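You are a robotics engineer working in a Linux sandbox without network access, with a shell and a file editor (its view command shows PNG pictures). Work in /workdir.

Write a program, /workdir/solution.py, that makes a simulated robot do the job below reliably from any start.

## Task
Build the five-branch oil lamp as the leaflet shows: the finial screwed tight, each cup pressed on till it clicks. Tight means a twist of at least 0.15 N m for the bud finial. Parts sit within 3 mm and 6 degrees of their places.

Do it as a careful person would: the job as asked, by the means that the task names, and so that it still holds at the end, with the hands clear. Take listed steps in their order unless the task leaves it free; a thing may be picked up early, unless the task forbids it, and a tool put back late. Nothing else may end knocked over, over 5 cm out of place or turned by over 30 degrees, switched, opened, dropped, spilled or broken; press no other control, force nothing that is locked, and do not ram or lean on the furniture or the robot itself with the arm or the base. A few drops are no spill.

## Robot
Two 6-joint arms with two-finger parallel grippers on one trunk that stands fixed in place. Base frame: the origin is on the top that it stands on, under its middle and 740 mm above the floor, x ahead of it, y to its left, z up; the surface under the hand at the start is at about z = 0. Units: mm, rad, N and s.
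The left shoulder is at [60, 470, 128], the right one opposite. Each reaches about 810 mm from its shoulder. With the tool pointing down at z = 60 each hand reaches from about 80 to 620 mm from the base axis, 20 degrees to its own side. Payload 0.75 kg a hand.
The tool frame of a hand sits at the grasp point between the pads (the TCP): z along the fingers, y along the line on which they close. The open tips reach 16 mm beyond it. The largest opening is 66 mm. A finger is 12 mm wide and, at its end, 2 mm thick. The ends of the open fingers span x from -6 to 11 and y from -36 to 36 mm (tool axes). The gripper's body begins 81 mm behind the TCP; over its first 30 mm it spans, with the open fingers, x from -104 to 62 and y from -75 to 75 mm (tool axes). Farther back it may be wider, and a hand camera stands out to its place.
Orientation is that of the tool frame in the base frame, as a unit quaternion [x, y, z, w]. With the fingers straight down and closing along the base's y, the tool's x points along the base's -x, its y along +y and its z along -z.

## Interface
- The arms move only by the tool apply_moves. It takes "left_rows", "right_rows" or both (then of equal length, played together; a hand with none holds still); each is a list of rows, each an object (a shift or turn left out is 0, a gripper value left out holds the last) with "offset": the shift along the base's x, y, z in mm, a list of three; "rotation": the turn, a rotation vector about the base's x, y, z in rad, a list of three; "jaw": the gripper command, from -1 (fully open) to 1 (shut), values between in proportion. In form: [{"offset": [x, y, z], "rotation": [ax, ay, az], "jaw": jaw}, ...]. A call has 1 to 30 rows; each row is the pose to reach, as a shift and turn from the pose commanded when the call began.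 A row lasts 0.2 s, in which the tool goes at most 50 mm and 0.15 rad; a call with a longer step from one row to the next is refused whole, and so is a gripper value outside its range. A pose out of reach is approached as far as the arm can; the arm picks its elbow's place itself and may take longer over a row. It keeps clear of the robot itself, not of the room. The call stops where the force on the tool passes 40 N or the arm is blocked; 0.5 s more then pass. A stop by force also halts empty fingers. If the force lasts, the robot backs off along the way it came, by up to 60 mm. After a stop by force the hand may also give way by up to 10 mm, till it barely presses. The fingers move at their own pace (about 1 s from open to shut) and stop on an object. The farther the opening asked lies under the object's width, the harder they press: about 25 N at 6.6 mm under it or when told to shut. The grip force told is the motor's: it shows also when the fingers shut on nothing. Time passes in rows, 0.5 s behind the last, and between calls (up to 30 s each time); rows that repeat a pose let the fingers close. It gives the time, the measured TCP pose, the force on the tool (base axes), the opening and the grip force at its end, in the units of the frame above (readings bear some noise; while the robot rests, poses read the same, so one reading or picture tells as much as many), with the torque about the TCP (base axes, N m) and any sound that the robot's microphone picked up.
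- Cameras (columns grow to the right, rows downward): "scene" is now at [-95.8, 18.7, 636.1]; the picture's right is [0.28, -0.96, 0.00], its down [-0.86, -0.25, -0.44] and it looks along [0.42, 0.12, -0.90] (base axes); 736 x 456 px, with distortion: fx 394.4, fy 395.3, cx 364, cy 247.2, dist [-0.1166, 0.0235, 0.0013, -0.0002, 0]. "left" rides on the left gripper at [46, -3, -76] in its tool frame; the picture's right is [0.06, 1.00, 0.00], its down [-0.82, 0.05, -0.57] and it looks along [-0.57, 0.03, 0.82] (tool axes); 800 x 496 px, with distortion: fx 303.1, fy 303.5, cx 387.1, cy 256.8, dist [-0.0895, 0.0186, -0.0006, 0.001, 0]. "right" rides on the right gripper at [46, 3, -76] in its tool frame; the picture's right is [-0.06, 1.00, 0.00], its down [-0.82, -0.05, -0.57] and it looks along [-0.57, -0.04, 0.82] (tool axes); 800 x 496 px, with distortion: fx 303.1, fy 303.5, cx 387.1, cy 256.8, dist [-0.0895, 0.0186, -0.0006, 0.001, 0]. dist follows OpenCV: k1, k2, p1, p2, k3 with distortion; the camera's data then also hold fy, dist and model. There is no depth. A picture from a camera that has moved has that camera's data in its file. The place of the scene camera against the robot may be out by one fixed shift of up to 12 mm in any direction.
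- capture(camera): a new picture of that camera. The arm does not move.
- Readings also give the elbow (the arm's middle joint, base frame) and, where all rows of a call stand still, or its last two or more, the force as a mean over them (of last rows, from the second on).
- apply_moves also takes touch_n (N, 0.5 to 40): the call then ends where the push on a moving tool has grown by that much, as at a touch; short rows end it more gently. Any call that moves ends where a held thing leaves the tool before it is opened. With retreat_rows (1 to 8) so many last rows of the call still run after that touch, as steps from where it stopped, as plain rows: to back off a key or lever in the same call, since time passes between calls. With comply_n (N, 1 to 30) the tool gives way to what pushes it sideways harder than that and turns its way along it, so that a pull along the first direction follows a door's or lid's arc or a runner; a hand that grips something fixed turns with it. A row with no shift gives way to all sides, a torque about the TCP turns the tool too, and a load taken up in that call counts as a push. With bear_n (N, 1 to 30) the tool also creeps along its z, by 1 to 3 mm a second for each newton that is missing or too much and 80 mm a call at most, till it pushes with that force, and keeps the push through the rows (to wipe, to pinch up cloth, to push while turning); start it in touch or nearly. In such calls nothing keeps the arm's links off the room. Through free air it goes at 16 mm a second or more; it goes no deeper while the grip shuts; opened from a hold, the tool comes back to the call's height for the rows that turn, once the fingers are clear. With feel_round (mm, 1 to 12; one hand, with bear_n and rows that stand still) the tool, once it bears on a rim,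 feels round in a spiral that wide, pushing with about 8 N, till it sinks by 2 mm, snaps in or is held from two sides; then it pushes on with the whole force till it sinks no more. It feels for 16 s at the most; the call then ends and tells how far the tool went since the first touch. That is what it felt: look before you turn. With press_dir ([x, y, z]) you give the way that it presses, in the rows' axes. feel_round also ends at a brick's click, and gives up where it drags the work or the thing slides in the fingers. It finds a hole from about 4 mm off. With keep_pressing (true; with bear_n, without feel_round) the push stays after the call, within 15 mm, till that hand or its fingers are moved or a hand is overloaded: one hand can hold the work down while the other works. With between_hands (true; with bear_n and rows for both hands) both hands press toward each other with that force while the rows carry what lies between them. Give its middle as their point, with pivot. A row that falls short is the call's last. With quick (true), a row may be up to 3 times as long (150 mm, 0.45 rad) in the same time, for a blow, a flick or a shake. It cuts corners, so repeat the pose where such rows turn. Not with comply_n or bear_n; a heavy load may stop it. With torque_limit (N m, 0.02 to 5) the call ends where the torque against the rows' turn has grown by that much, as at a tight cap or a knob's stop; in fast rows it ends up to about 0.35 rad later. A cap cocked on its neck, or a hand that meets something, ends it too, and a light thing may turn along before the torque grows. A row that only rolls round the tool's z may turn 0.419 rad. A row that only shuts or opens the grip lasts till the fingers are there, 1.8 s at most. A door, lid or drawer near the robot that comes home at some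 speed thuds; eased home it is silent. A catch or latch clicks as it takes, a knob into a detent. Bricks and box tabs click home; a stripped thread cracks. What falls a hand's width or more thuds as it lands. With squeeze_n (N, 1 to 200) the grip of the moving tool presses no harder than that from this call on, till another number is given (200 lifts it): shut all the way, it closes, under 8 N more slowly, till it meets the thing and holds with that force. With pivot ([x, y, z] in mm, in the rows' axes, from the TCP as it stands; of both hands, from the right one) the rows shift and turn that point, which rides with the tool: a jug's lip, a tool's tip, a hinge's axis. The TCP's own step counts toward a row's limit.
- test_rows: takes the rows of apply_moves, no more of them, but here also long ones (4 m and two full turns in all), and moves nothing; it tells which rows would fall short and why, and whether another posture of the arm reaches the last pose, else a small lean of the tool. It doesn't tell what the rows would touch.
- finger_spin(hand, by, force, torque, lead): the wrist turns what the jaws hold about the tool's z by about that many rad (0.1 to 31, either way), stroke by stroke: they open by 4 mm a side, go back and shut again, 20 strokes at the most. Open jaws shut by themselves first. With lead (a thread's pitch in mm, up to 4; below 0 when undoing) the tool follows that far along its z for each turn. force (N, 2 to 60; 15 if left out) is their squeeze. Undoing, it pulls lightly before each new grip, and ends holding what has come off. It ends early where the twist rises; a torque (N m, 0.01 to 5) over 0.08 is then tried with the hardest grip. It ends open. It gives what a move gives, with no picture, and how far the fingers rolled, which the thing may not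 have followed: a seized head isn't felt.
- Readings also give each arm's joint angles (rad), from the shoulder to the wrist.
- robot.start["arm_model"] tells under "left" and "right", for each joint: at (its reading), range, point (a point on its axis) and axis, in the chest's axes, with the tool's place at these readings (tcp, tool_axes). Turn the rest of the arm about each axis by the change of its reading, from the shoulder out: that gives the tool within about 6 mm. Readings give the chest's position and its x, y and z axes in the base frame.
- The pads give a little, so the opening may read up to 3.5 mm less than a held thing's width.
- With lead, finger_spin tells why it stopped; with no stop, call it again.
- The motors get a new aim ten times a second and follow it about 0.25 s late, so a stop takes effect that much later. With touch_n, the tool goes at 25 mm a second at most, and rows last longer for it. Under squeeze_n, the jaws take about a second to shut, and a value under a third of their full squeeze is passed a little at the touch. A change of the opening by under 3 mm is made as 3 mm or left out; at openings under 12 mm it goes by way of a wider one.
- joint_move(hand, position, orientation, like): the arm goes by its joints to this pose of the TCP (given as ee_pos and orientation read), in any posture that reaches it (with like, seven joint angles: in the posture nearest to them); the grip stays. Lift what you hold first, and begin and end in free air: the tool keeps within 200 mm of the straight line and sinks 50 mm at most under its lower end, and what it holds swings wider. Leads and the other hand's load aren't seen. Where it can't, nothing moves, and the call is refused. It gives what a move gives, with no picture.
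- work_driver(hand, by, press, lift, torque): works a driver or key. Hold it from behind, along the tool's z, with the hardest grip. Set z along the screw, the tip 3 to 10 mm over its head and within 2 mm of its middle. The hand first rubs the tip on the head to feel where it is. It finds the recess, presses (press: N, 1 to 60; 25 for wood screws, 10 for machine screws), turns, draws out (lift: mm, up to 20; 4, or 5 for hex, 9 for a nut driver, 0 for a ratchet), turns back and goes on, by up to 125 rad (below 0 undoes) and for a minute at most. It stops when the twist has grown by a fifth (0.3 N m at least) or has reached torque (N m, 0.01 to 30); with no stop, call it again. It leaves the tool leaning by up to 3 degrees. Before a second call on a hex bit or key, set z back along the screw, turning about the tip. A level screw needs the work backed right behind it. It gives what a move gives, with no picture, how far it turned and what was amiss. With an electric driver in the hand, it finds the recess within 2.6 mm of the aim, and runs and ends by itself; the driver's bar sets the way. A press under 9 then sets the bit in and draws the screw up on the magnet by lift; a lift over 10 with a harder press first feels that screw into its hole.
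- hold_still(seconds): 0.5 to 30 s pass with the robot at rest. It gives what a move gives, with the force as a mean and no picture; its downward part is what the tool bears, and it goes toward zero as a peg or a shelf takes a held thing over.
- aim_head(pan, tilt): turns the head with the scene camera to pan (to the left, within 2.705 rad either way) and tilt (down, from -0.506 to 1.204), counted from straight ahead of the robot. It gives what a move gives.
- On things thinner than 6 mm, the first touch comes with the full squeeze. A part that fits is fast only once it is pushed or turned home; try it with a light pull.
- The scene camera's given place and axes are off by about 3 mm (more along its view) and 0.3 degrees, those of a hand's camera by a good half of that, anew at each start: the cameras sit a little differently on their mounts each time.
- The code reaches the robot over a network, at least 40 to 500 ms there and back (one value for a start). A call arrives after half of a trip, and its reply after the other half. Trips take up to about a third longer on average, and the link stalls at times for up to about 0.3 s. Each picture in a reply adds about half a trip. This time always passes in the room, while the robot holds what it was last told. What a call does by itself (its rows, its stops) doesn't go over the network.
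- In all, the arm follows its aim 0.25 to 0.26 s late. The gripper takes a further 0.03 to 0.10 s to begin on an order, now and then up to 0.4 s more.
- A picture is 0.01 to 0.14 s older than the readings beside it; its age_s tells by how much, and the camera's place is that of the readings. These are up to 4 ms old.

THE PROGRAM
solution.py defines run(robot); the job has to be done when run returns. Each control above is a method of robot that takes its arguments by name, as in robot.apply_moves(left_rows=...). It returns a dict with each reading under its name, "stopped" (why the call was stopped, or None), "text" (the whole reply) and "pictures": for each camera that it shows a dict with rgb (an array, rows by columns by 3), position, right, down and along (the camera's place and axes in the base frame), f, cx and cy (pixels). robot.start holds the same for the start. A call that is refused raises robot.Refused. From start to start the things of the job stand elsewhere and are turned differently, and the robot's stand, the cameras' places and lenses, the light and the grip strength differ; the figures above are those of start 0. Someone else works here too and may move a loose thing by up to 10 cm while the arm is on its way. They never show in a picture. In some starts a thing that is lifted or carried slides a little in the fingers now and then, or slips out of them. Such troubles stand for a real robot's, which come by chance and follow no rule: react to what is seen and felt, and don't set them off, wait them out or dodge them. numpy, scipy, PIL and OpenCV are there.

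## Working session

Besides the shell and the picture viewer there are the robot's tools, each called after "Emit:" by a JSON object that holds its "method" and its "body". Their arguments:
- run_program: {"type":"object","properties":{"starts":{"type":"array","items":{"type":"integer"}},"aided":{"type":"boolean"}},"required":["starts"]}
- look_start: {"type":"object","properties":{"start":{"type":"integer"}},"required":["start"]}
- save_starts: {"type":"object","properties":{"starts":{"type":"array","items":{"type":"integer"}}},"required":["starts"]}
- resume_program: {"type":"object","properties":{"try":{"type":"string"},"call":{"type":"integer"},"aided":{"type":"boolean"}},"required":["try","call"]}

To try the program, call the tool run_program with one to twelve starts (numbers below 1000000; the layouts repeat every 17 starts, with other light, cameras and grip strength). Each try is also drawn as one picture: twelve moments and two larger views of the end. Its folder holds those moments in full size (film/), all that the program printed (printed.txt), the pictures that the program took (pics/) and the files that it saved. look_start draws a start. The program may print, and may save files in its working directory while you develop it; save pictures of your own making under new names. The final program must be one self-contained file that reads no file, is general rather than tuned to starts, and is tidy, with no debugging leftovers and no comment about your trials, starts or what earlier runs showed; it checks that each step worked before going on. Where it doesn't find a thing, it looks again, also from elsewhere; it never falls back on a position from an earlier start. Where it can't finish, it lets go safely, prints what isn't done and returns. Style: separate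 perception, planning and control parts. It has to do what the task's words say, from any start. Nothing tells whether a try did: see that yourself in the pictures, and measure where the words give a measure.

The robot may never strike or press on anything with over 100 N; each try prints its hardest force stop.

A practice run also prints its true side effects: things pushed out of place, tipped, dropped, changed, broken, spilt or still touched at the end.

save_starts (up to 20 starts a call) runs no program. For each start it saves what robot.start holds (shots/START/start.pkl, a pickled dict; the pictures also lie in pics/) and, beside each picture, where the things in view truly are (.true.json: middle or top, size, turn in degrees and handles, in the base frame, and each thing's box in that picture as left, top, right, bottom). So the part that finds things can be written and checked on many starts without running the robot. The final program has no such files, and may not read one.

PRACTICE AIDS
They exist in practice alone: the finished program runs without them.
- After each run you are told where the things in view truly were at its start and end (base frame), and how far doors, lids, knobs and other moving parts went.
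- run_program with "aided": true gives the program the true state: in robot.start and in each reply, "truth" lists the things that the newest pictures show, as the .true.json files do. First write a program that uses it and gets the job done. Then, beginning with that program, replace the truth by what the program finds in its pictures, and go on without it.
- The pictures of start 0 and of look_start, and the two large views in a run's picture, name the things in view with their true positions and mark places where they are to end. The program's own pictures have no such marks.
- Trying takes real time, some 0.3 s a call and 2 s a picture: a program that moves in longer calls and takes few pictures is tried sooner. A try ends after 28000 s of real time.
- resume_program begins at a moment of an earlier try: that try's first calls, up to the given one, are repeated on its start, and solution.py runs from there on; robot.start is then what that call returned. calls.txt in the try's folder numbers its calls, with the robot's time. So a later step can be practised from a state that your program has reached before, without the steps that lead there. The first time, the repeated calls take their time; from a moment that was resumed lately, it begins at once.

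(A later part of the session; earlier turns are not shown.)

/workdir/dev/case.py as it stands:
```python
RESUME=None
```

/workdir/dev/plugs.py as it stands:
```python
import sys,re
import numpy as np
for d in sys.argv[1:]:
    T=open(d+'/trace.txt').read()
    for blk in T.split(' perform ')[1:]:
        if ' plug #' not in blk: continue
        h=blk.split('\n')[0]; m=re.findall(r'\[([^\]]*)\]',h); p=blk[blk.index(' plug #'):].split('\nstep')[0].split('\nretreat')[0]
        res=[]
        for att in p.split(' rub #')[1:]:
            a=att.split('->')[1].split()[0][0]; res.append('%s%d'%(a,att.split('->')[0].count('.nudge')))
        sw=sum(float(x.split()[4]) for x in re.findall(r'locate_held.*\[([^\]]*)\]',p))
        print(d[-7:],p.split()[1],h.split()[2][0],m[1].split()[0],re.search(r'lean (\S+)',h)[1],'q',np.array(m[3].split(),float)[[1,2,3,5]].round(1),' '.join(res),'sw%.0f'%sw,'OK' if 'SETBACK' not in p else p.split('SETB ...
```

```bash
cd /workdir; cat src/30_parts.py src/60_grips.py src/15_kinematics.py
```

```text
# ======================================================================================
# The lamp's parts and the robot's hand
# ======================================================================================

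ROD_TOP = 200.0
TENON_LENGTH = 13.0
PIN_X, PIN_SEAT, PIN_TOP = 66.0, 27.3, 33.3
SOCKETS = [turn(z=2 * np.pi * k / 5) @ shift(21.5, 0, 15.1) for k in range(5)]

FOOT = Shape("lamp foot", [
    Lathe([(0, 0), (62, 0), (62, 4.9), (57.8, 5.9), (56.8, 7.9), (56, 9.6), (44.7, 14), (27.1, 23.8),
           (17.4, 32.1), (15.2, 35.9), (16.5, 38.5), (16.5, 39.6), (0, 39.6)], dark=[5]),
    Lathe([(0, 39.6), (3, 39.6), (3, ROD_TOP - 1), (2, ROD_TOP), (0, ROD_TOP)], brass=False)])
BULB = Shape("bulb stem", [
    Lathe([(3.3, 0), (14, 0), (14, 3.8), (10.3, 6.8), (15.2, 12.9), (17.5, 17.1), (18, 22), (17.1, 27.9),
           (14.2, 32.7), (10.4, 37.1), (14, 40.1), (14, 44), (4.1, 44), (3.3, 43.1)], dark=[13])],
    rests=[(0, 0), (0, 1.57)])
HUB = Shape("five-hole hub", [
    Lathe([(3.2, 0), (30, 0), (31, 1), (31, 13.8), (30, 15.1), (12, 15.1), (12, 31), (3.2, 31)], dark=[7])],
    period=2 * np.pi / 5, rests=[(0, 0), (0, 2.42), (0, np.pi)], sockets=SOCKETS)
BANDED = Shape("banded stem", [
    Lathe([(3.3, 0), (11.5, 0), (11.5, 4), (9, 6), (9, 11), (11.5, 13), (9, 15.5), (10.8, 18), (10.8, 34),
           (9, 36.5), (11.5, 39), (9, 41), (9, 46), (11.5, 48), (11.5, 52), (4.1, 52), (3.3, 51)],
          dark=[7, 16])],
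    rests=[(0, 0), (0, 1.57)])
BOWL = Shape("top bowl", [
    Lathe([(3.2, 0), (12.9, 0), (12.9, 3.3), (27.9, 11), (27.9, 19.6), (28.5, 19.7), (28.2, 21.3),
           (25.9, 21.3), (25.9, 13.5), (8, 10.5), (8, 22), (3.2, 22)], dark=[11])],
    rests=[(0, 0), (0, np.pi)])
FINIAL = Shape("bud finial", [
    Lathe([(0, 0), (11, 0), (8.1, 12.1), (0, 12.1)]),
    Faceted([(0, 12.1), (8.2, 12.1), (13, 16.9), (12.9, 29.6), (1, 52), (0, 52)], facets=8)],
    period=np.pi / 4, rests=[(0, 0), (0, 1.57)])
CUP = Shape("wick cup", [
    Lathe([(0, 0), (11.7, 0), (11.7, 1.4), (8, 6.9), (20.9, 14.8), (20.9, 24.4), (21.5, 24.6), (20.9, 26),
           (18.8, 26), (18.8, 17.1), (0, 12)])],
    rests=[(0, 0), (0, 1.01), (0, np.pi)])
BRANCH = Shape("scroll branch", [
    Prism([(-5, 0), (6.9, 0), (10.9, 1.3), (15, 3.7), (19, 7), (22.8, 9.9), (28, 11.4), (33.2, 10.3),
           (38.2, 6.5), (43.3, 3.6), (48.2, 1.6), (53, 0.8), (57.9, 1.4), (62.8, 3.4), (67, 6.6), (69.7, 11.9),
           (70.9, 18), (70.9, 22.6), (61.1, 22.6), (61.1, 18.2), (59.9, 13.9), (57.3, 11.5), (53.2, 10.5),
           (48.1, 12.1), (43.1, 15.1), (38.3, 18.5), (33.2, 20.8), (27.9, 21), (22.9, 20.3), (17.6, 18.4),
           (12.8, 14.9), (9.2, 11.6), (5.7, 10), (-1.5, 10), (-5, 7.6)], half=5.0),
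    Prism([(-3.35, -TENON_LENGTH), (3.35, -TENON_LENGTH), (3.35, 0), (-3.35, 0)], half=3.35),
    Lathe([(0, 21.1), (6, 21.1), (11, 25.2), (11, PIN_SEAT), (3, PIN_SEAT), (3, PIN_TOP - 1), (2, PIN_TOP),
           (0, PIN_TOP)], x=PIN_X)],
    period=2 * np.pi, rests=[(0, 0.26), (1.57, -0.12), (-1.57, -0.12), (np.pi, -0.3)])
BRANCH_ASTRIDE = turn(y=-0.1)  # with the tenon on the table and the belly on the board

KIT = [FOOT, BULB, HUB, BANDED, BOWL, FINIAL] + 5 * [BRANCH] + 5 * [CUP]  # in the leaflet's order
SEATS = {BULB: (FOOT, [shift(z=39.8)]), HUB: (FOOT, [shift(z=83.8)]), BANDED: (FOOT, [shift(z=114.8)]),
         BOWL: (FOOT, [shift(z=166.8)]), FINIAL: (FOOT, [shift(z=188.8)]),
         BRANCH: (HUB, SOCKETS), CUP: (BRANCH, [shift(PIN_X, 0, PIN_SEAT)])}
WEIGHTS = {BULB: 2.3, HUB: 4.0, BANDED: 1.3, BOWL: 1.5, FINIAL: 1.3, BRANCH: 0.9, CUP: 0.8}
# How loosely each part sits: shifts and turns in its own axes.
PLAY = {BULB: (0.3, 0), HUB: (0.3, [0, 0, 0.02]), BANDED: (0.3, 0), BOWL: (0.3, 0), FINIAL: (0.3, [0, 0, 0.05]),
        BRANCH: (0.5, 0.02), CUP: (0.5, [0.02, 0.02, 0])}
DROOPS = [turn(y=angle) for angle in (0, 0.025, 0.05)]  # of a branch in its socket
MOST_SHIFT, MOST_LEAN = 3.0, np.radians(6)

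BOARD_TOP = 20.0
BOARD = Shape("board", [Prism([(-55, 0), (55, 0), (55, BOARD_TOP), (-55, BOARD_TOP)], half=125)], spacing=7)
LEAFLET = Shape("leaflet", [Prism([(0, 0), (190, 0), (151, 260)], half=211, brass=False)], spacing=16)


def finger_shape(side):
    """One finger with its carriage, in the tool frame as it stands when the hand is shut."""
    blade = [(-2.5, 7.5, 0, 2, 16), (-16, 21, 2.5, 22, -25), (-27, 32, 4.5, 30, -58)]
    carriage = [(20, 27, 7, 28, -40), (20, 37, 7, 31, -50), (-20, 36, 7, 31, -60), (-20, 28, 7, 31, -80)]
    return Shape("finger", [Hull(*[(a, b, side * c, side * d, z) for a, b, c, d, z in layers])
                            for layers in (blade, carriage)])


FINGERS = {side: finger_shape(side) for side in (-1, 1)}
PALM = Shape("hand", [
    block((-22, 28), (-78, 78), (-110, -78)), block((-35, 32), (-20, 20), (-135, -85)),
    block((28, 62), (-12, 12), (-95, -72)), block((-115, -35), (-25, 25), (-145, -97)),
    block((-30, 30), (-30, 30), (-230, -135))], spacing=12)
PALM_CORNERS = PALM.points[ConvexHull(PALM.points).vertices]
UPPER_ARM = Shape("upper arm", [block((-80, 30), (-35, 35), (0, 330))], spacing=20)
FOREARM = Shape("forearm", [block((-30, 30), (-35, 35), (-30, 300))], spacing=20)
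ARM_BASE = Shape("arm base", [Lathe([(0, 0), (110, 0), (110, 14), (80, 14), (80, 90), (55, 160), (0, 160)])],
                 spacing=12)
MAST = Shape("mast", [Lathe([(0, 0), (58, 0), (58, 115), (0, 115)]),
                      Hull((-35, 35, -35, 35, 110), (-140, -60, -35, 35, 520))], spacing=12)
SHOULDERS = {"left": (60.0, 470.0, 128.0), "right": (60.0, -470.0, 128.0)}
OPEN = 66.0
PAD = np.array([2.5, 0.0, 10.0])  # the middle of the finger pads in the tool frame
# ======================================================================================
# Planning, part 1: the ways to hold each part
# ======================================================================================

APPROACH = 70.0  # how far before a part the open hand stops to look at it


class Grip:
    """The tool's pose in a part's frame, and the price of using it to carry and to mount the part."""

    def __init__(self, pose, width, price=0.0, mounting=np.inf, play=22.0, approach=APPROACH):
        self.pose, self.width, self.price, self.mounting = pose, width, price, mounting
        self.opening, self.approach = min(width + play, OPEN), approach

    def suits(self, shape):
        """Whether the fingers, open and shut, stay out of the rest of the part."""
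        return all(Body(finger, self.pose @ shift(y=side * opening / 2)).distance(shape.points).min() > -0.8
                   for side, finger in FINGERS.items() for opening in (self.width, self.opening))


def pinch(place, pitch):
    """The tool over a place, closing along its y, with the fingers leaning toward its x."""
    return place @ turn(y=np.pi - pitch) @ shift(*-PAD)


def round_grips(height, width, steepest, flattest, spins=(0.0,)):
    return [Grip(pinch(shift(z=height) @ turn(z=spin), pitch), width, 0.3 * abs(pitch - 0.3),
                 abs(pitch - 0.45) if steepest <= pitch <= flattest else np.inf)
            for pitch in (-0.75, -0.5, -0.25, 0, 0.15, 0.3, 0.45, 0.6, 0.75, 0.9) for spin in spins]


def branch_grips():
    """By the flat sides; by the dish, to turn it upright; and by the edges, while it lies on a side."""
    grips = []
    for facing, flip in ((1, np.eye(4)), (-1, turn(z=np.pi))):
        for x, z in ((16, 10.8), (22, 14.5), (28, 16), (34, 15)):
            for outward in (-0.9, -0.7, -0.5, -0.25, 0, 0.2, 0.4, 0.5, 0.6, 0.7):
                clears_bowl = outward >= 0.4 and x + 60 * outward > 50
                grips.append(Grip(pinch(shift(x, 0, z) @ flip, -facing * outward), 10, 0.01 * abs(x - 28),
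                                  0.03 * (x - 16) if clears_bowl else np.inf, play=18))
        for pitch in np.linspace(-0.9, 0.9, 13):
            grips.append(Grip(pinch(shift(PIN_X, 0, 26) @ turn(z=np.pi / 2) @ flip, pitch), 22, 2.0, play=16))
        for x, z, slope, width in ((0, -1.5, 0, 23), (14, 9.5, -0.66, 10), (28, 16.2, 0, 10), (41, 10.8, 0.58, 10)):
            for side in (-1, 1):
                flank = shift(x, 0, z) @ turn(y=slope) @ turn(x=side * np.pi / 2) @ shift(z=3) @ flip
                grips += [Grip(pinch(flank, pitch), width, 1 + abs(pitch) + 0.04 * abs(x - 33), play=11)
                          for pitch in (-0.4, 0, 0.4)]
    return [grip for grip in grips if grip.suits(BRANCH)]


ON_FINIAL = shift(z=29) @ turn(z=np.pi / 8) @ turn(y=np.pi)
GRIPS = {
    FOOT: [Grip(pinch(shift(z=38), pitch), 36, abs(pitch - 0.9)) for pitch in (-0.75, 0.8, 0.9, 1.0)],
    BULB: round_grips(22, 36, 0, 0.9),
    HUB: round_grips(26, 24, 0, 0.9, evenly(6, HUB.period)),
    BANDED: round_grips(36, 23, 0, 0.9),
    BOWL: round_grips(16, 56, 0, 0.9),
    FINIAL: round_grips(22, 24, 1, 0, [np.pi / 8]) + [Grip(ON_FINIAL, 24, mounting=0)],
    BRANCH: branch_grips(),
    CUP: round_grips(19, 42, 0, 0.75)}
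FASTENING = {
    FINIAL: [Grip(ON_FINIAL, 24, play=16, approach=16)],
    CUP: [Grip(pinch(shift(z=17), pitch) @ shift(z=-6), 0, 2 * abs(pitch), play=0)
          for pitch in (-0.2, 0, 0.15, 0.3, 0.45)]}


def spins(shape):
    """The turns about its axis that leave a shape as it is."""
    return np.array([turn(z=angle) for angle in evenly(round(2 * np.pi / shape.period) if shape.period else 24)])
class Linkage:
    """One arm. Its joints: waist, shoulder, elbow, forearm roll, wrist pitch, wrist roll.

    The errors are those of the six joint readings, of the arm's stand and of its camera's mount.
    """

    UPPER_ARM, CROOK = np.hypot(300.0, 59.55), np.arctan2(59.55, 300.0)
    FOREARM, HAND = 300.0, 199.7
    LOWEST = np.array([-2.3, -1.3, 0.56, -2.4, 0.25, -2.92])
    HIGHEST = np.array([2.3, 1.15, 2.75, 2.4, 2.1, 2.92])
    USUAL_ERRORS = np.r_[0.03, 0.015, 0.015, 0.07, 0.02, 0.035,
                         4, 4, 4, 0.006, 0.006, 0.001,
                         1.6, 1.6, 1.6, 0.003, 0.003, 0.003]

    def __init__(self, shoulder, mount=np.eye(4), errors=0 * USUAL_ERRORS):
        self.shoulder, self.mount, self.errors = np.array(shoulder, float), mount, errors
        self.stand = shift(*shoulder) @ from_twist(errors[6:12])

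    def corrected(self, change):
        return Linkage(self.shoulder, self.mount, self.errors + change)

    def frames(self, joints):
        """The poses of upper arm, forearm and tool; each has its z along the link."""
        waist, shoulder, elbow, twist, pitch, roll = joints + self.errors[:6]
        upper = self.stand @ turn(z=waist) @ turn(y=shoulder + self.CROOK)
        fore = upper @ from_twist([0, 0, self.UPPER_ARM, 0, elbow - self.CROOK, 0])
        wrist = fore @ from_twist([0, 0, self.FOREARM, 0, 0, twist]) @ turn(y=pitch)
        return upper, fore, wrist @ from_twist([0, 0, self.HAND, 0, 0, roll])

    def pose(self, joints):
        return self.frames(joints)[2]

    def camera(self, joints):
        return self.pose(joints) @ self.mount @ from_twist(self.errors[12:])

    def joints(self, poses):
        """Joint angles for one tool pose or a stack of them; out of reach the arm is straight."""
        poses = inverse(self.stand) @ poses
        x, y, z = np.moveaxis(poses[..., :3, 3] - self.HAND * poses[..., :3, 2], -1, 0)
        a, b = self.UPPER_ARM, self.FOREARM
        bend = np.arccos(np.clip((x * x + y * y + z * z - a * a - b * b) / (2 * a * b), -1, 1))
        upper = np.arctan2(np.hypot(x, y), z) - np.arctan2(b * np.sin(bend), a + b * np.cos(bend))
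        waist, fore = np.arctan2(y, x), upper + bend
        along = np.stack([np.sin(fore) * np.cos(waist), np.sin(fore) * np.sin(waist), np.cos(fore)], -1)
        across = np.stack([-np.sin(waist), np.cos(waist), 0 * waist], -1)
        wrist = np.stack([np.cross(across, along), across, along], -2) @ poses[..., :3, :3]
        return np.stack([waist, upper - self.CROOK, bend + self.CROOK,
                         np.arctan2(wrist[..., 1, 2], wrist[..., 0, 2]), np.arccos(np.clip(wrist[..., 2, 2], -1, 1)),
                         np.arctan2(wrist[..., 2, 1], -wrist[..., 2, 0])], -1) - self.errors[:6]

    def levers(self, joints):
        """How far the wrist lies out from the shoulder and from the elbow."""
        fore = self.FOREARM * np.sin(joints[..., 1] + joints[..., 2])
        return self.UPPER_ARM * np.sin(joints[..., 1] + self.CROOK) + fore, fore

    def leeway(self, joints):
        """How far the nearest joint is from its limit; the hand must pass forearm and shoulder."""
        forearm = np.maximum(2.5 - abs(joints[..., 5]), 1.75 - joints[..., 4])
        shoulder = (self.levers(joints)[0] - 170) / self.FOREARM
        return np.min([(joints - self.LOWEST).min(-1), (self.HIGHEST - joints).min(-1), forearm, shoulder], axis=0)

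    def bearing(self, point):
        return heading(point - self.shoulder)

    def posture(self, bearing, distance, height, pitch=0.0, sway=0.0, roll=0.0):
        """Joint angles that put the tool, pointing about downward, so far from the shoulder."""
        return self.joints(from_twist([*self.shoulder[:2], height, 0, 0, bearing]) @ shift(x=distance)
                           @ turn(y=np.pi - pitch) @ turn(x=sway) @ turn(z=roll))
```

```bash
cd /workdir; cat src/55_bench.py; python dev/plugs.py runs/036_*
```

```text
# ======================================================================================
# Perception, part 3: keeping track of the things on the table, and of the arms' errors
# ======================================================================================


class Bench:
    """What is known of the table: leaflet and board, the loose parts, and the lamp as far as it is built."""

    LEAST_SUPPORT, GOOD_SUPPORT = 0.42, 0.55
    LEAST_OUTLINE = 22  # pieces that must be in sight before a picture can tell that a thing is gone

    def __init__(self, arms=()):
        self.arms = arms
        self.mast = Body(MAST, np.eye(4))
        self.fixtures = [self.mast] + [Body(ARM_BASE, shift(x, y)) for x, y, _ in SHOULDERS.values()]
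        self.leaflet = self.board = None
        self.loose, self.lamp = [], []
        self.unfastened = {}  # mounted parts that are not yet tight or home, and the tries spent on them
        self.lamp_lost, self.witnesses = False, []
        self.sides = (-620.0, 620.0)  # between these the table is taken to be free of walls

    @property
    def foot(self):
        return self.lamp[0]

    def bodies(self):
        return self.fixtures + [body for body in (self.leaflet, self.board) if body] + self.loose + self.lamp

    def mounted(self, shape):
        return [body for body in self.lamp if body.shape is shape]

    def lying(self, shape):
        return [body for body in self.loose if body.shape is shape]

    @staticmethod
    def kit_without(bodies):
        shapes = list(KIT)
        for body in bodies:
            shapes.remove(body.shape)
        return shapes

    def missing(self):
        carried = [arm.held for arm in self.arms if arm.held]
        return self.kit_without(self.loose + carried + (self.lamp[1:] if self.lamp_lost else self.lamp))

    def next_shape(self):
        return next(iter(self.kit_without(self.lamp)), None)

    def mount(self, part):
        self.lamp.append(part)
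        if part.shape in (FINIAL, CUP):
            self.unfastened[part] = 0

    def free_seats(self, shape):
        bearer, poses = SEATS[shape]
        seats = [Frame(pose, body) for body in self.mounted(bearer) for pose in poses]
        return [seat for seat in seats
                if all(norm(seat.world[:3, 3] - body.world[:3, 3]) > 12 for body in self.mounted(shape))]

    def gone(self, view, bodies):
        """Whether the picture shows that the bodies, which move with the first one, are not in their place."""
        fit = Fit([view], bodies, [resting_doubt(bodies[0], 1.5, 0.02)], self.bodies()).refine()
        support = fit.support()
        fit.undo()
        return fit.length() > self.LEAST_OUTLINE and support < self.LEAST_SUPPORT

    def review(self, view):
        """Forgets what the picture shows to be gone, and looks in it for what is missing."""
        self.leaflet = self.leaflet or Scan(view).leaflet()
        if not self.board or self.gone(view, [self.board]):
            self.board = Scan(view).board()
        self.loose = [body for body in self.loose if not self.gone(view, [body])]
        self.lamp_lost = bool(self.lamp) and (self.lamp_lost or self.gone(view, self.lamp))
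        for picture in [view] + self.witnesses:
            self.find_missing(picture, [view])

    def lose(self, part, view):
        """Forgets where a part was, since a close picture doesn't show it there; that picture helps to find it."""
        self.loose = [body for body in self.loose if body is not part]
        self.lamp_lost |= part in self.lamp
        self.witnesses = [view]

    def find_missing(self, view, witnesses):
        if self.missing():
            known = [body for body in self.bodies() if not (self.lamp_lost and body in self.lamp)]
            for body in Scan(view).parts(self.missing(), known, witnesses + self.witnesses):
                self.add(body)

    def add(self, body):
        self.sides = min(self.sides[0], body.middle[1] - 250), max(self.sides[1], body.middle[1] + 250)
        if body.shape is not FOOT:
            self.loose.append(body)
        elif self.lamp:
            self.foot.pose = shift(*body.pose[:3, 3] - self.foot.pose[:3, 3]) @ self.foot.pose
            self.lamp_lost = False
        else:
            self.lamp.append(body)

    def find_on_lamp(self, shape, views):
        """Looks for a missing part on its free seats; a branch or cup that sits askew counts as loose."""
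        for seat in self.free_seats(shape) if shape in SEATS else ():
            part = Body(shape, shift(z=2), seat)
            fit = Fit(views, [part], [part.doubt([1, 1, 4], [0.08, 0.08, 0.03])], self.bodies()).solve()
            if shape in self.missing() and fit.support() > self.GOOD_SUPPORT:
                if shape in (BRANCH, CUP) and (norm(part.pose[:3, 3]) > 3 or lean(part.pose) > 0.1):
                    part.attach(None)
                    self.loose.append(part)
                else:
                    self.mount(part)

    def locate(self, part, views):
        """Measures a part that lies about where it is known to; tells whether it is there."""
        fit = Fit(views, [part], [resting_doubt(part, 3, 0.05)], self.bodies()).solve()
        if part.shape in (HUB, FINIAL) and len(views) == 1:
            spin_to_fit(part, views, self.bodies())
        doubts = [part.doubt(1, 0.01, shift(*part.middle))] + [view.doubt(0.5, 0.001) for view in views[:-1]]
        if Fit(views, [part], doubts, self.bodies()).refine().support(view=views[-1]) > self.LEAST_SUPPORT:
            return True
        fit.undo()
        return False

    def locate_held(self, part, view):
        """Measures how a part sits between the fingers, where it may have slid; tells whether it is there."""
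        pads, outcomes = part.parent.world @ shift(*PAD), []
        for slide, swivel, handicap in ((0.7, 0.02, 0), (3, 0.1, 0.04), (6, 0.25, 0.08)):
            doubt = part.doubt([slide, 0.4, slide], [0.1 * swivel + 0.01, swivel, 0.1 * swivel + 0.01], pads)
            fit = Fit([view], [part], [doubt], self.lamp).solve()
            outcomes.append((fit.support() - handicap, part.pose))
            fit.undo()
        support, part.pose = max(outcomes, key=lambda outcome: outcome[0])
        return support > self.LEAST_SUPPORT

    def locate_lamp(self, views, piece, unrest=0.15):
        """Measures the lamp, and above all one piece of it; tells whether the lamp is there.

        Unrest is how far the cameras' places may be off against each other.
        """
        doubts = [self.foot.doubt([3, 3, 1], 0)] + [hub.doubt(0, [0, 0, 0.06]) for hub in self.mounted(HUB)]
        coarse = Fit(views, self.lamp, doubts).solve()
        if piece.shape is HUB and not self.mounted(BRANCH):
            spin_to_fit(piece, views, self.lamp)
        for branch in self.mounted(BRANCH):
            if branch in piece.chain():
                riders = [body for body in self.lamp if branch in body.chain()]
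                settle(branch, DROOPS, PLAY[BRANCH], views, self.lamp, riders)
        doubts = [self.foot.doubt(1, 0)] + [view.doubt(unrest, 0) for view in views[:-1]]
        doubts += [body.doubt(*PLAY[body.shape]) for body in self.lamp[1:] if body.shape in (HUB, BRANCH) or body is piece]
        fine = Fit(views, self.lamp, doubts).refine()
        if fine.support() > self.LEAST_SUPPORT:
            return True
        fine.undo()
        coarse.undo()
        return False

    def confirm(self, part, views):
        """Whether a mounted part shows within its tolerances; if not, it counts as missing from now on."""
        fit = Fit(views, [part], [part.doubt(*PLAY[part.shape])], self.bodies()).refine()
        unseen = fit.length() > self.LEAST_OUTLINE and fit.support() < self.LEAST_SUPPORT
        if unseen or norm(part.pose[:3, 3]) > MOST_SHIFT or lean(part.pose) > MOST_LEAN:
            self.lamp.remove(part)
            self.unfastened.pop(part, None)
        return part in self.lamp


class Survey:
    """Finds the arms' errors and the scene camera's place from pictures that show the same things."""

    CAUTION = 50  # how much less than its information a picture is trusted when the next one is searched

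    def __init__(self, bench, overview):
        self.bench, self.overview = bench, overview
        self.shots, self.spreads = {}, {}

    @property
    def views(self):
        return [view for shots in self.shots.values() for view, _ in shots]

    def landmarks(self):
        return self.bench.loose + self.bench.lamp + [self.bench.board] * bool(self.bench.board)

    @staticmethod
    def doubt(linkage, shots, spread):
        """How the views move with the arm's errors; each column of the spread is one way to be off."""
        return {view: np.transpose([to_twist(inverse(view.pose) @ linkage.corrected(0.01 * way).camera(joints)) / 0.01
                                    for way in spread.T]) for view, joints in shots}

    def correct(self, arm, change):
        arm.linkage = arm.linkage.corrected(change)
        for view, joints in self.shots[arm]:
            view.pose = arm.linkage.camera(joints)

    def add(self, arm, view):
        self.shots.setdefault(arm, []).append((view, arm.joints))
        spread = self.spreads.get(arm, np.diag(Linkage.USUAL_ERRORS))
        doubts = [self.doubt(arm.linkage, self.shots[arm][-1:], spread)]
        self.correct(arm, spread @ Fit([view], self.landmarks(), doubts, self.bench.bodies()).solve().state)
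        self.adjust()

    def adjust(self):
        """Fits all pictures, things and errors at once."""
        usual, landmarks = Linkage.USUAL_ERRORS, self.landmarks()
        doubts = [self.doubt(arm.linkage, shots, np.diag(usual)) for arm, shots in self.shots.items()]
        doubts += [self.overview.doubt(8, 0.006)] + [resting_doubt(body, 15, 0.1) for body in landmarks]
        fit = Fit([self.overview] + self.views, landmarks, doubts, self.bench.bodies())
        blocks = {arm: slice(k * len(usual), (k + 1) * len(usual)) for k, arm in enumerate(self.shots)}
        for arm, block in blocks.items():
            fit.expected[block] = -arm.linkage.errors / usual
        fit.refine([(3, 2, 1.2)])
        covariance = np.linalg.inv(fit.information / self.CAUTION + np.eye(len(fit.state)))
        for arm, block in blocks.items():
            self.correct(arm, usual * fit.state[block])
            self.spreads[arm] = usual[:, None] * np.linalg.cholesky(covariance[block, block])
        return fit

    def finish(self):
        """Tells the parts and their poses apart anew, now with the closer pictures as witnesses."""
        self.bench.loose, views = [], [self.overview] + self.views
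        for view in views:
            if self.bench.missing():
                self.bench.find_missing(view, views)
                fit = self.adjust()
                self.bench.loose = [body for body in self.bench.loose if fit.support(body) > Bench.GOOD_SUPPORT]
_start0 #522 l 28. 0.40o q [ 0.3  1.6 -0.1  0.4] T6 sw1 OK
_start0 #576 l 28. 0.40i q [0.5 1.3 0.4 1.8] T5 sw1 OK
_start0 #650 r 28. 0.40o q [0.1 1.9 0.  0. ] T5 sw-0 OK
_start0 #695 r 28. 0.40o q [ 0.4  1.4  0.5 -1.6] T3 sw0 OK
start13 #602 l 22. 0.50i q [0.4 1.4 0.4 1.1] T7 sw8 OK
start13 #715 l 22. 0.50i q [ 0.1  1.8 -0.6 -1.6] T4 T1 sw-1 OK
start13 #819 r 22. 0.60o q [ 0.6  1.2  0.5 -1.1] T11 sw-0 OK
start13 #889 l 28. 0.40o q [-0.1  2.   0.2 -0.6] F12 F12 sw-5 fingers
start13 #1046 l 28. 0.40i q [-0.1  2.1  0.2  2.6] T5 sw6 fingers
start13 #1120 l 34. 0.40i q [-0.1  2.1  0.2  2.6] F12 T2 sw4 OK
start13 #1202 l 28. 0.40o q [ 0.6  1.  -0.3  2.4] F12 F12 F12 F12 sw-4 in
start13 #1409 l 28. 0.40i q [ 0.7  1.  -0.3 -0.8] T10 sw3 OK
start16 #521 l 34. 0.40i q [0.6 1.2 0.3 1. ] T10 sw-0 OK
start16 #633 l 22. 0.50i q [-0.1  2.1  0.3  2.5] T4 F12 T2 T2 sw7 in
start16 #783 l 28. 0.40i q [-0.   2.   0.2  2.6] T3 T2 T3 T1 sw0 OK
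start16 #943 l 22. 0.50i q [ 0.1  1.8 -0.6 -1.6] T5 sw-0 OK
start16 #1014 r 22. 0.50i q [0.4 1.5 0.3 2.4] F12 F12 T8 T8 sw3 in
start16 #1184 r 28. 0.40i q [0.4 1.4 0.2 2.5] F12 F12 F12 sw8 fingers
start16 #1337 r 28. 0.50i q [0.4 1.5 0.3 2.4] F12 T5 F12 F12 sw3 in
start16 #1523 r 34. 0.40i q [0.4 1.4 0.2 2.5] F12 F12 T6 T6 sw6 in
start16 #1712 r 34. 0.50i q [0.4 1.5 0.3 2.4] T11 sw2 should
start16 #1794 r 22. 0.50i q [0.4 1.5 0.3 2.4] T4 T3 F12 F12 sw6 in
start16 #1980 r 28. 0.40i q [0.4 1.4 0.2 2.5] T7 T6 F12 F12 sw1 in
start16 #2157 r 28. 0.50i q [0.4 1.5 0.3 2.4] F12 T4 F12 T9 sw6 in
start16 #2338 r 34. 0.40i q [0.4 1.4 0.2 2.5] T5 sw-0 OK
start16 #2394 l 34. 0.40i q [ 0.7  0.9 -0.3 -0.7] F12 T5 F12 sw9 fingers
start16 #2571 l 28. 0.40i q [ 0.7  1.  -0.4 -0.7] F12 T4 sw6 OK
_start5 #526 r 34. 0.40i q [ 0.1  1.8 -0.4 -2. ] T3 sw1 OK
_start5 #574 l 22. 0.50o q [ 0.4  1.4  0.1 -0.2] T6 sw-2 OK
_start5 #655 r 28. 0.40o q [ 0.1  1.8  0.4 -0.9] T4 sw-0 OK
_start5 #703 l 16. 0.60o q [ 0.8  0.8 -0.6  1.4] F12 F12 F12 F12 sw-0 in
_start5 #890 l 16. 0.70o q [ 0.8  0.9 -0.7  1.5] F12 F12 F12 F12 sw-0 in
_start5 #1078 l 22. 0.70o q [ 0.8  0.9 -0.7  1.5] F12 F12 T9 F12 sw-1 in
_start5 #1267 l 22. 0.60o q [ 0.8  0.8 -0.6  1.4] F12 F12 F12 F12 sw-0 in
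_start6 #453 l 28. 0.40o q [ 0.1  1.8  0.1 -0.1] F12 sw-6 fingers
_start6 #524 r 22. 0.50i q [0.5 1.3 0.6 1.3] T4 sw1 OK
_start6 #604 l 22. 0.50i q [ 0.5  1.4 -0.4 -1.5] F12 T11 sw2 OK
_start6 #708 l 22. 0.50o q [ 0.1  1.9  0.1 -0. ] T7 sw1 OK
_start6 #761 l 28. 0.40o q [ 0.5  1.3  0.5 -1.6] F12 F12 T4 sw-0 OK
_start6 #899 r 28. 0.40o q [0.  1.9 0.  0. ] T3 sw-0 OK
_start8 #463 l 28. 0.40o q [ 0.   1.9 -0.4  1.2] T4 sw0 place
_start8 #520 l 28. 0.40i q [ 0.2  1.8 -0.5 -1.6] F12 F12 F12 F12 sw1 in
```

```bash
cd /workdir; cat dev/hooks.py; cat dev/plugs.py; cat dev/tr.sh; ls dev
```

```text
# ---- development hooks (not part of the final program) ----
import pickle,sys,time,os,traceback,glob
sys.path.insert(0,'/workdir/dev')
cv2.setNumThreads(1); np.set_printoptions(precision=2,suppress=True,linewidth=200)
_G=globals(); _K=np.array([1,1,1,57.3,57.3,57.3])
class _D: calls=0; depth=0; f=None; robot=None; pics=0; shots=[]; sinking=None
def log(*a): print(' '*_D.depth+' '.join(('%.2f'%x if isinstance(x,(float,np.floating)) else str(x)) for x in a),file=_D.f,flush=True)
class _Robot:
    def __init__(s,r): s.r=r; s.start=r.start; s.Refused=r.Refused
    def __getattr__(s,n):
        def f(**k):
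            _D.calls+=1; x=_D.last=getattr(s.r,n)(**k)
            if x.get('stopped'): log('!! STOP',x['stopped'])
            for l in x['text'].split('\n'):
                if l.startswith('heard'): log('!!',l,'#%d'%_D.calls)
            return x
        return f
_names={id(v):k for k,v in _G.items() if isinstance(v,(Shape,type)) and not k.startswith('_')}
class _P(pickle.Pickler):
    def persistent_id(s,x): return 'robot' if isinstance(x,_Robot) else 'Setback' if x is _D.robot.Refused else _names.get(id(x))
class _U(pickle.Unpickler):
    def persistent_load(s,k): return _D.robot if k=='robot' else _G[k.replace('Worker','Fitter')]
def _dump(o,p):
    with open(p,'wb') as f: _P(f).dump(o)
def _load(p): return _U(open(p,'rb')).load()
def _desc(a):
    if isinstance(a,Move):
        g=a.grip.pose; return '%s %s at %s grip %s lean %.2f%s -> %s %s q %s'%(a.arm.name,a.part.shape.name,a.part.middle.round(),apply(g,PAD).round(),np.pi-lean(g),'io'[int(g[0,0]>0)],'seat' if a.station.seat else 'table',a.station.pose[:3,3].round(),a.arm.linkage.joints(a.station.pose@g))
    return a.name if isinstance(a,Arm) else a.shape.name if isinstance(a,Body) else ''
def _trace(cls,name,save=False,args=False):
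    f=getattr(cls,name,None)
    if f is None: return
    def g(self,*a,**k):
        log(name,'#%d'%_D.calls,'t%.0f'%(time.time()-_D.t0),*([_desc(x) for x in a] if args else []))
        if save: _dump((_D.job,self,name,a),'state_%d_%s.pkl'%(_D.calls,name))
        _D.depth+=1
        try:
            r=f(self,*a,**k)
            if isinstance(r,(bool,np.bool_)): log('->',r)
            return r
        except Setback as e:
            if not hasattr(e,'seen'): e.seen=1; log('!! SETBACK',e,'#%d'%_D.calls)
            raise
        finally: _D.depth-=1
    setattr(cls,name,g)
_vi=View.__init__
def _v(s,p,*a):
    _vi(s,p,*a); s.n=_D.calls; s.meta={k:v for k,v in p.items() if k!='rgb'}
    if _D.f: cv2.imwrite('v%d.png'%s.n,s.rgb[...,::-1])
View.__init__=_v
def _shot(tag,views,bodies):
    for v in views: _D.shots.append((tag,v.n,v.meta,v.world,[(b.shape,b.world) for b in v.screens],[(b.shape,b.world) for b in bodies]))
    f=Fit(views,bodies,[]); f.draw()
    for o in f.outlines: o.match(1.0)
    return f
def _wrapfit(name,get):
    f=getattr(Bench,name)
    def g(self,*a,**k):
        views,bodies,watch=get(self,*a); before=[b.world for b in watch]; r=f(self,*a,**k); fit=_shot(name,views,bodies)
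        ch=[to_twist(inverse(watch[0].parent.world@shift(*PAD))@watch[0].world@inverse(before[0])@watch[0].parent.world@shift(*PAD))*_K] if name=='locate_held' else [difference(b.world,w)*_K for b,w in zip(watch,before)]
        log(name,'v%d'%views[-1].n,r,np.array([fit.support(view=v) for v in views]),fit.support(watch[-1]),*ch); return r
    setattr(Bench,name,g)
_wrapfit('locate',lambda s,p,v:(v,[p],[p])); _wrapfit('locate_held',lambda s,p,v:([v],[p],[p])); _wrapfit('locate_lamp',lambda s,v,b:(v,s.lamp,list(dict.fromkeys([s.foot,b]))))
_cf=Bench.confirm
def _c2(s,p,v):
    r=_cf(s,p,v); f=Fit(v,[p],[],s.bodies()); f.draw(); [o.match(1.0) for o in f.outlines]; log('confirm',p.shape.name,'v%d'%v[-1].n,r,f.length(),f.support(),(to_twist(p.pose)*_K)[:3],57.3*lean(p.pose)); return r
Bench.confirm=_c2
_rv=Bench.review
def _r2(s,v):
    a=list(s.loose); b=s.board; _rv(s,v); d=lambda x:'%s %s lean %.2f'%(x.shape.name,x.middle.round(),lean(x.world))
    if s.lamp[1:]+a and (a!=s.loose or s.missing() or b is not s.board): log('review v%d'%v.n,'gone',[d(x) for x in a if x not in s.loose],'new',[d(x) for x in s.loose if x not in a],'missing',[x.name for x in s.missing()],'board' if b is not s.board else '')
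Bench.review=_r2
def _wraparm(name):
    f=getattr(Arm,name)
    def g(s,*a,**k):
        f(s,*a,**k); ex=difference(s.linkage.pose(s.joints+s.excess()),s.pose)[:3]
        x=['miss',difference(a[0],s.pose)*_K] if name in('glide','trim') else ['miss',difference(s.linkage.pose(a[0]),s.pose)[:3]] if name=='swing' else [np.array(a[0]),'Tz',s.torque[2],'q5',s.joints[5],s.pose[:3,3]] if name=='roll' else [s.opening] if name=='grip' else [np.array(a[0]),'at',apply(s.held.world,_D.sinking[0])-_D.sinking[1] if _D.sinking and s.held else s.pose[:3,3]]
        log('.'+name,'#%d'%_D.calls,*x,'F',s.force,'p%.1f'%s.pressure,'ex',ex.round(1))
    setattr(Arm,name,g)
def _jac(L,q): return np.array([difference(L.pose(q+1e-5*e),L.pose(q)) for e in np.eye(6)])/1e-5
def _tau(a): return _jac(a.nominal,a.joints)@np.r_[a.force/1000,a.torque]
_D.rec=[]; _play=Arm.play
def _pl(s,*a,**k):
    try: return _play(s,*a,**k)
    finally: _D.rec.append(dict(n=_D.calls,arm=s.name,aim=s.aim,q=s.joints,F=s.force,T=s.torque,tau=_tau(s),held=bool(s.held),t=_D.last['clock'],j=_D.last[s.name+'_joint angles']))
Arm.play=_pl
exec(open('/workdir/dev/case.py').read())
for _n in 'glide trim swing roll grip nudge push'.split(): _wraparm(_n)
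for _c in [c for c in set(v for v in _G.values() if isinstance(v,type)) if isinstance(c,type) and c.__name__ in('Worker','Fitter','Job','Porter','Scout')]:
    if 'sink' in _c.__dict__:
        def _sk(s,arm,tip,mouth,*a,_f=_c.sink,**k): _D.sinking=(tip,mouth); return _f(s,arm,tip,mouth,*a,**k)
        _c.sink=_sk
    for _n in 'survey take_stock carry set_down gauge enter sink inspect tighten recover rub close_in retreat search check_lamp put_away'.split():
        if _n in _c.__dict__: _trace(_c,_n)
    for _n in 'step start_thread plug set_cup'.split():
        if _n in _c.__dict__: _trace(_c,_n,True)
    for _n in 'perform slide_foot fasten'.split():
        if _n in _c.__dict__ and _c is not Job: _trace(_c,_n,False,True)
_run=run; _ji=Job.__init__
def _j(s,r): _D.job=s; _ji(s,r)
Job.__init__=_j
def run(robot):
    _D.f=open('trace.txt','w'); _D.robot=_Robot(robot); _D.t0=time.time()
    try:
        if RESUME:
            _D.job,obj,name,a=_load('/workdir/runs/%s/state_%d_%s.pkl'%RESUME); _D.calls=RESUME[1]; resumed(_D.job,obj,name,a)
        else: _run(_D.robot)
    except Setback: pass
    except Exception: log(traceback.format_exc()); print(traceback.format_exc()[-100:])
    finally:
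        _dump(_D.shots,'shots.pkl'); _dump(_D.rec,'rec.pkl'); print('calls',_D.calls,'real %.0f cpu %.0f'%(time.time()-_D.t0,time.process_time()),'lamp',len(_D.job.bench.lamp))
import sys,re
import numpy as np
for d in sys.argv[1:]:
    T=open(d+'/trace.txt').read()
    for blk in T.split(' perform ')[1:]:
        if ' plug #' not in blk: continue
        h=blk.split('\n')[0]; m=re.findall(r'\[([^\]]*)\]',h); p=blk[blk.index(' plug #'):].split('\nstep')[0].split('\nretreat')[0]
        res=[]
        for att in p.split(' rub #')[1:]:
            a=att.split('->')[1].split()[0][0]; res.append('%s%d'%(a,att.split('->')[0].count('.nudge')))
        sw=sum(float(x.split()[4]) for x in re.findall(r'locate_held.*\[([^\]]*)\]',p))
        print(d[-7:],p.split()[1],h.split()[2][0],m[1].split()[0],re.search(r'lean (\S+)',h)[1],'q',np.array(m[3].split(),float)[[1,2,3,5]].round(1),' '.join(res),'sw%.0f'%sw,'OK' if 'SETBACK' not in p else p.split('SETBACK')[1].split()[-2])
#!/bin/bash
# tr.sh run from-call to-call [grep -v pattern]
awk -v a=$2 -v b=$3 '{ if (match($0,/#[0-9]+/)) n=substr($0,RSTART+1,RLENGTH-1)+0; if (n>=a && n<=b) print }' /workdir/runs/$1/trace.txt | grep -v "${4:-^$}" | sed 's/  */ /g; s/\[ /[/g; s/ \]/]/g' | cut -c1-170
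__pycache__
arm1.py
cal1.py
cal2.py
cal3.py
cal4.py
case.py
col.py
core.py
data.py
e1.py
ed.py
exp.py
hooks.py
ident.py
ident2.py
ident3.py
ident4.py
ident5.py
ident6.py
ident7.py
ident8.py
ident9.py
lay.py
leaf.py
lib0.py
models0.py
mont.py
ov.sh
par.sh
plot.py
plugs.py
plugview.py
pushes.py
rect.py
ref.py
ref2.py
ref3.py
ref4.py
rolls.py
shapeba.py
shots.py
side.py
sinks.py
t1.py
t2.py
t3.py
t4.py
t5.py
t6.py
t7.py
t8.py
t9.py
t_find.py
t_insp.py
t_plan.py
t_survey.py
top.py
tr.sh
v0.py
```

```bash
cd /workdir; dev/tr.sh 036_start16 1014 1100 | cut -c1-220
```

```text
 plug #1014 t2514
 .glide #1015 miss [0.52 0.98 -0.89 0.05 0.16 0.51] F [-3.9 -6.8 1.1] p0.0 ex [0.8 1.2 -0.7]
 locate_held v1016 True [0.87] 0.87 [1.9 0.18 -1.69 0.08 1.72 0.29]
 sink #1016 t2522
 .nudge #1017 [-0.07 -0.98 -3.] at [1.76 2.11 15.37] F [1.8 1.3 3.6] p2.5 ex [-0.7 -0.5 -2.9]
 .nudge #1018 [-1.24 -1.48 -3.] at [1.45 0.87 12.53] F [-0.5 0.5 2.5] p-1.1 ex [-1.2 -0.4 -2.2]
 .nudge #1019 [-1.02 -0.61 -3.] at [1.1 -1.2 8.57] F [1.9 1.9 2.9] p-0.7 ex [-1.7 -0.2 -2.9]
 .nudge #1020 [-0.77 0.84 -3.] at [0.64 -0.41 6.93] F [1.7 1. 3.5] p-0.1 ex [-1.5 1.1 -1.6]
 .nudge #1021 [-0.45 0.28 -3.] at [-0.5 0.43 2.42] F [1.6 0.9 2.9] p-0.7 ex [-1. -0.2 -1.5]
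 .nudge #1022 [0.35 -0.3 -1.21] at [-0.49 0.53 2.01] F [0.8 2.2 3.5] p-0.1 ex [-0.4 0.2 -1.]
 .nudge #1023 [0.34 -0.37 -1.2] at [-0.99 -0.2 0.25] F [-0.3 0. 3.4] p-0.2 ex [-0.2 0.1 -0.9]
 .nudge #1024 [0.69 0.14 -0.3] at [0.17 0.18 -0.24] F [2.8 0.8 7.6] p4.0 ex [-0.7 -0.5 -1.7]
 -> False
 rub #1024 t2539
 locate_held v1025 True [0.9] 0.90 [0.15 -0.01 -0.11 0.07 0.03 0.09]
 .nudge #1026 [0.56 -0.42 0.4] at [0.35 0.15 -0.16] F [2.3 1.8 5.7] p2.1 ex [-1.1 -1. -1.9]
 locate_held v1027 True [0.89] 0.89 [0.04 0.01 -0.03 0.04 0.02 0.04]
 .nudge #1028 [0.56 -0.42 -0.36] at [0.57 -0.13 -0.41] F [1.7 1.2 5.5] p1.9 ex [-1.1 -1.1 -2.]
 locate_held v1029 True [0.88] 0.88 [0. 0.01 -0. 0.01 0.03 0.02]
 .nudge #1030 [0.56 -0.42 -0.44] at [0.92 -0.31 -0.68] F [0.8 0.7 6.] p2.4 ex [-0.9 -1.2 -2.1]
 locate_held v1031 True [0.89] 0.89 [-0.02 0.02 0.01 -0.02 0.01 0.02]
 .nudge #1032 [0.56 -0.42 -0.24] at [1.08 -0.92 -1.76] F [-3. -4.5 -0.6] p-4.2 ex [-0.2 -0.8 -0.8]
 locate_held v1033 True [0.88] 0.88 [-0.01 -0.01 -0.01 -0. 0.03 -0.01]
 .nudge #1034 [0.56 -0.42 -1.] at [1.44 -1.12 -2.05] F [-2.4 -3.6 0.2] p-3.4 ex [0.2 -0.6 -0.7]
 locate_held v1035 True [0.89] 0.89 [0. 0.01 -0.01 0.03 0.05 0.04]
 .nudge #1036 [0.56 -0.42 0.4] at [1.46 -1.24 -2.28] F [-2.4 -3. 0.1] p3.9 ex [0.7 -1.4 -0.9]
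 locate_held v1037 True [0.9] 0.90 [0.02 0. 0. 0.01 -0.05 -0.]
 .nudge #1038 [0.56 -0.42 0.4] at [1.49 -1.34 -2.49] F [-4. -5.7 -0.6] p3.3 ex [0.9 -1.8 -0.5]
 locate_held v1039 True [0.89] 0.89 [-0.01 0. -0.01 -0.03 0.04 -0.03]
 .nudge #1040 [0.56 -0.42 0.4] at [1.61 -1.33 -2.47] F [-2.6 -0.6 0.] p4.6 ex [1.2 -2.5 -0.6]
 locate_held v1041 True [0.9] 0.90 [0.01 0.01 -0. 0.03 0.02 0.04]
 .nudge #1042 [0.56 -0.42 0.64] at [1.53 -1.34 -2.59] F [-3.5 -2.2 -1.] p3.6 ex [1.9 -2.9 -0.5]
 locate_held v1043 True [0.89] 0.89 [-0. -0. -0.01 -0.02 0.02 -0.02]
 .nudge #1044 [0.56 -0.42 0.24] at [1.53 -1.34 -2.58] F [-3.6 -1.6 -0.6] p4.0 ex [2.5 -3.3 -0.2]
 locate_held v1045 True [0.88] 0.88 [0.01 0.02 0. -0.02 0. 0.01]
 .nudge #1046 [0.56 -0.42 0.4] at [1.55 -1.39 -2.52] F [-3.9 1. -1.9] p2.7 ex [2.9 -3.5 0.4]
 locate_held v1047 True [0.9] 0.90 [-0.02 -0.02 0.02 0. -0. -0.03]
 .nudge #1048 [0.56 -0.42 -0.12] at [1.49 -1.42 -2.48] F [-4.1 -1.3 -3.] p1.6 ex [3.5 -4. -0.1]
 -> False
 .glide #1049 miss [-0.27 0.29 2.55 -0.09 -0.12 0.39] F [-0.1 1.8 -7.] p-2.4 ex [0. 0.2 2.6]
 .glide #1050 miss [-0.32 0.79 2.17 0.25 -0.2 0.33] F [6.6 11.3 -0.7] p3.9 ex [-0.3 0.1 1.]
 locate_held v1051 True [0.84] 0.84 [0.07 -0.06 -0.05 0.04 -0.08 -0.08]
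 sink #1051 t2621
 .nudge #1052 [-0.5 0.11 -3.] at [-0.32 -0.68 8.13] F [6.1 9.6 -0.8] p-0.1 ex [-0.1 0.5 -0.1]
 .nudge #1053 [0.22 0.48 -3.] at [0.9 -0.38 4.12] F [5.6 10.6 -0.8] p-0.1 ex [-1.1 0.1 -0.1]
 .nudge #1054 [-0.63 0.27 -2.06] at [-0.79 -0.69 2.48] F [5.7 11. -1.3] p-0.6 ex [-0.3 0.5 0.2]
 .nudge #1055 [0.56 0.48 -1.24] at [-0.22 0.04 0.32] F [6.9 11.7 -0.8] p-0.1 ex [-1. -0.9 -0.6]
 .nudge #1056 [0.15 -0.03 -1.2] at [0.02 0.16 0.65] F [5.7 10.8 -1.2] p-0.5 ex [-0.3 0. -0.]
 .nudge #1057 [-0.01 -0.11 -1.2] at [0.23 0.29 0.61] F [5.4 9.4 -1.7] p-1.0 ex [-0.4 0.2 0.1]
 .nudge #1058 [-0.16 -0.2 -1.2] at [0.4 0.35 0.51] F [4.4 9.1 -0.2] p0.5 ex [-0.8 0.6 0.1]
 .nudge #1059 [-0.28 -0.24 -1.2] at [0.08 -0.47 -0.41] F [6.4 9.7 1.] p1.7 ex [-0.7 0.3 0.]
 .nudge #1060 [-0.05 0.33 -1.2] at [-0.09 -0.55 -0.61] F [5.6 8.4 1.9] p2.6 ex [-1.1 -0.3 -0.4]
 .nudge #1061 [0.06 0.39 -1.2] at [0.06 -0.32 -0.35] F [3. 4.1 -1.] p-0.3 ex [-1. 0.9 0.3]
 .nudge #1062 [-0.04 0.22 -1.2] at [0.35 0.09 -0.04] F [3.5 5.1 3.] p3.7 ex [-1.3 1. 0.2]
 -> False
 rub #1062 t2645
 locate_held v1063 True [0.85] 0.85 [-0.04 -0.05 -0.04 -0.08 0.14 -0.13]
 .nudge #1064 [-0.42 -0.56 0.28] at [0.52 0.18 0.18] F [5.4 8.5 3.] p3.7 ex [-2.3 -0.9 -1.1]
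 locate_held v1065 True [0.87] 0.87 [0. -0.02 -0. -0.08 -0.03 -0.08]
 .nudge #1066 [-0.42 -0.56 0.28] at [-0.66 -0.51 -0.5] F [2. 2.3 -2.4] p-1.7 ex [-1.5 -0.9 -0.3]
 locate_held v1067 True [0.88] 0.88 [-0.01 0. 0.03 0. -0.02 0.]
 .nudge #1068 [-0.42 -0.56 -1.] at [-1.22 -0.5 -0.43] F [2.2 4.1 -2.4] p-1.7 ex [-1.4 -1.4 -1.1]
 locate_held v1069 True [0.88] 0.88 [0.01 -0. 0. -0.07 -0. -0.06]
 .nudge #1070 [-0.42 -0.56 0.4] at [-2.07 -1.5 -1.05] F [0.4 1.1 -2.8] p3.6 ex [-1.1 -0.9 0.1]
 locate_held v1071 True [0.88] 0.88 [-0.01 0.01 -0. 0.06 0.01 0.06]
 .nudge #1072 [-0.42 -0.56 0.24] at [-2.25 -2.06 -0.94] F [-0.5 -0.5 -4.6] p1.8 ex [-1.1 -1. 0.2]
 locate_held v1073 True [0.88] 0.88 [-0.01 0.01 -0. -0.01 0.05 0.]
 .nudge #1074 [-0.42 -0.56 -0.48] at [-2.5 -2.31 -0.57] F [0.1 1.2 -3.6] p2.8 ex [-1.3 -1.2 0.1]
 locate_held v1075 True [0.87] 0.87 [0.02 0.01 -0.01 -0.01 -0.03 0.]
 .nudge #1076 [-0.42 -0.56 -0.08] at [-2.44 -2.84 -0.52] F [0.5 1.9 -3.1] p3.3 ex [-1.6 -1.2 0.3]
 locate_held v1077 True [0.89] 0.89 [-0.02 -0.01 0. -0.02 0.04 0.]
 .nudge #1078 [-0.42 -0.56 0.12] at [-2.53 -4.15 -0.39] F [-0.8 -0.6 -3.2] p3.2 ex [-1.8 -0.7 0.]
 locate_held v1079 True [0.88] 0.88 [0.01 -0.02 0.01 0.01 -0.03 -0.03]
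 .nudge #1080 [-0.42 -0.56 0.08] at [-2.89 -4.47 -0.15] F [0.2 -0.3 -2.6] p3.8 ex [-1.9 -0.9 0.1]
 locate_held v1081 True [0.89] 0.89 [-0.01 0.01 0.01 -0.04 -0. -0.01]
 .nudge #1082 [-0.42 -0.56 0.32] at [-3.3 -4.66 0.05] F [1.2 0.5 -2.7] p3.7 ex [-1.8 -1.2 0.5]
 locate_held v1083 True [0.89] 0.89 [0.01 -0.02 -0.01 -0.04 0.02 -0.03]
 .nudge #1084 [-0.42 -0.56 0.4] at [-4.86 -5.92 0.35] F [-2. -1.9 -3.6] p3.1 ex [-1.4 -0.5 0.5]
 locate_held v1085 True [0.88] 0.88 [-0.01 0.04 -0. -0.05 0.02 0.06]
 .nudge #1086 [-0.42 -0.56 0.04] at [-5.12 -6.24 0.61] F [-0.6 -1.3 -3.9] p2.8 ex [-1.5 -0.7 0.5]
 -> False
 .glide #1087 miss [-0.93 -0.19 2.23 -0.12 -0.01 0.6] F [0.2 0.4 -7.4] p-0.7 ex [-0.8 -0.3 2.2]
 .glide #1088 miss [-0.49 0.06 -0.46 -0.28 0.03 0.79] F [-7.5 -9.8 -2.4] p4.3 ex [-0.5 0.1 -0.4]
 locate_held v1089 True [0.86] 0.86 [-0.01 0.15 0.06 0.04 0.08 0.32]
 sink #1089 t2722
 .nudge #1090 [-1.2 -0.86 -3.] at [1.92 0.6 10.41] F [-2.5 -7. -1.6] p0.8 ex [-1.2 -0.6 -0.7]
 .nudge #1091 [-1.35 -0.42 -3.] at [1.01 -0.41 7.49] F [0.9 0.9 2.] p3.6 ex [-1.5 0. -0.7]
 .nudge #1092 [-0.7 0.29 -3.] at [1.08 -0.39 5.49] F [1.2 1.1 3.7] p1.7 ex [-2.1 1. -0.2]
 .nudge #1093 [-0.76 0.27 -2.75] at [-0.09 0.98 1.92] F [2.2 2. 3.3] p-0.4 ex [-1.6 -0.4 -0.1]
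 .nudge #1094 [0.06 -0.68 -1.2] at [-0.34 0.04 0.15] F [3.5 1.9 2.6] p-1.1 ex [-1.7 -0.8 -0.5]
 .nudge #1095 [0.24 -0.03 -1.2] at [-0.32 -0.06 -0.26] F [4.9 2.9 8.8] p5.1 ex [-1.2 -0.1 -0.2]
 -> False
 rub #1095 t2735
 locate_held v1096 True [0.91] 0.91 [0. -0.05 0.01 0.04 -0.06 -0.07]
 .nudge #1097 [0.56 -0.42 0.84] at [-0.02 -0.29 -0.59] F [1.7 1.7 4.5] p0.8 ex [-1.8 -1.1 -0.7]
 locate_held v1098 True [0.9] 0.90 [-0.03 0.01 0. 0.01 0.06 0.02]
 .nudge #1099 [0.56 -0.42 -0.88] at [0.15 -0.49 -0.79] F [3.1 3.4 4.7] p1.0 ex [-1.2 -0.7 -0.4]
 locate_held v1100 True [0.88] 0.88 [0.02 0.02 -0.01 -0.01 0. 0.01]
```

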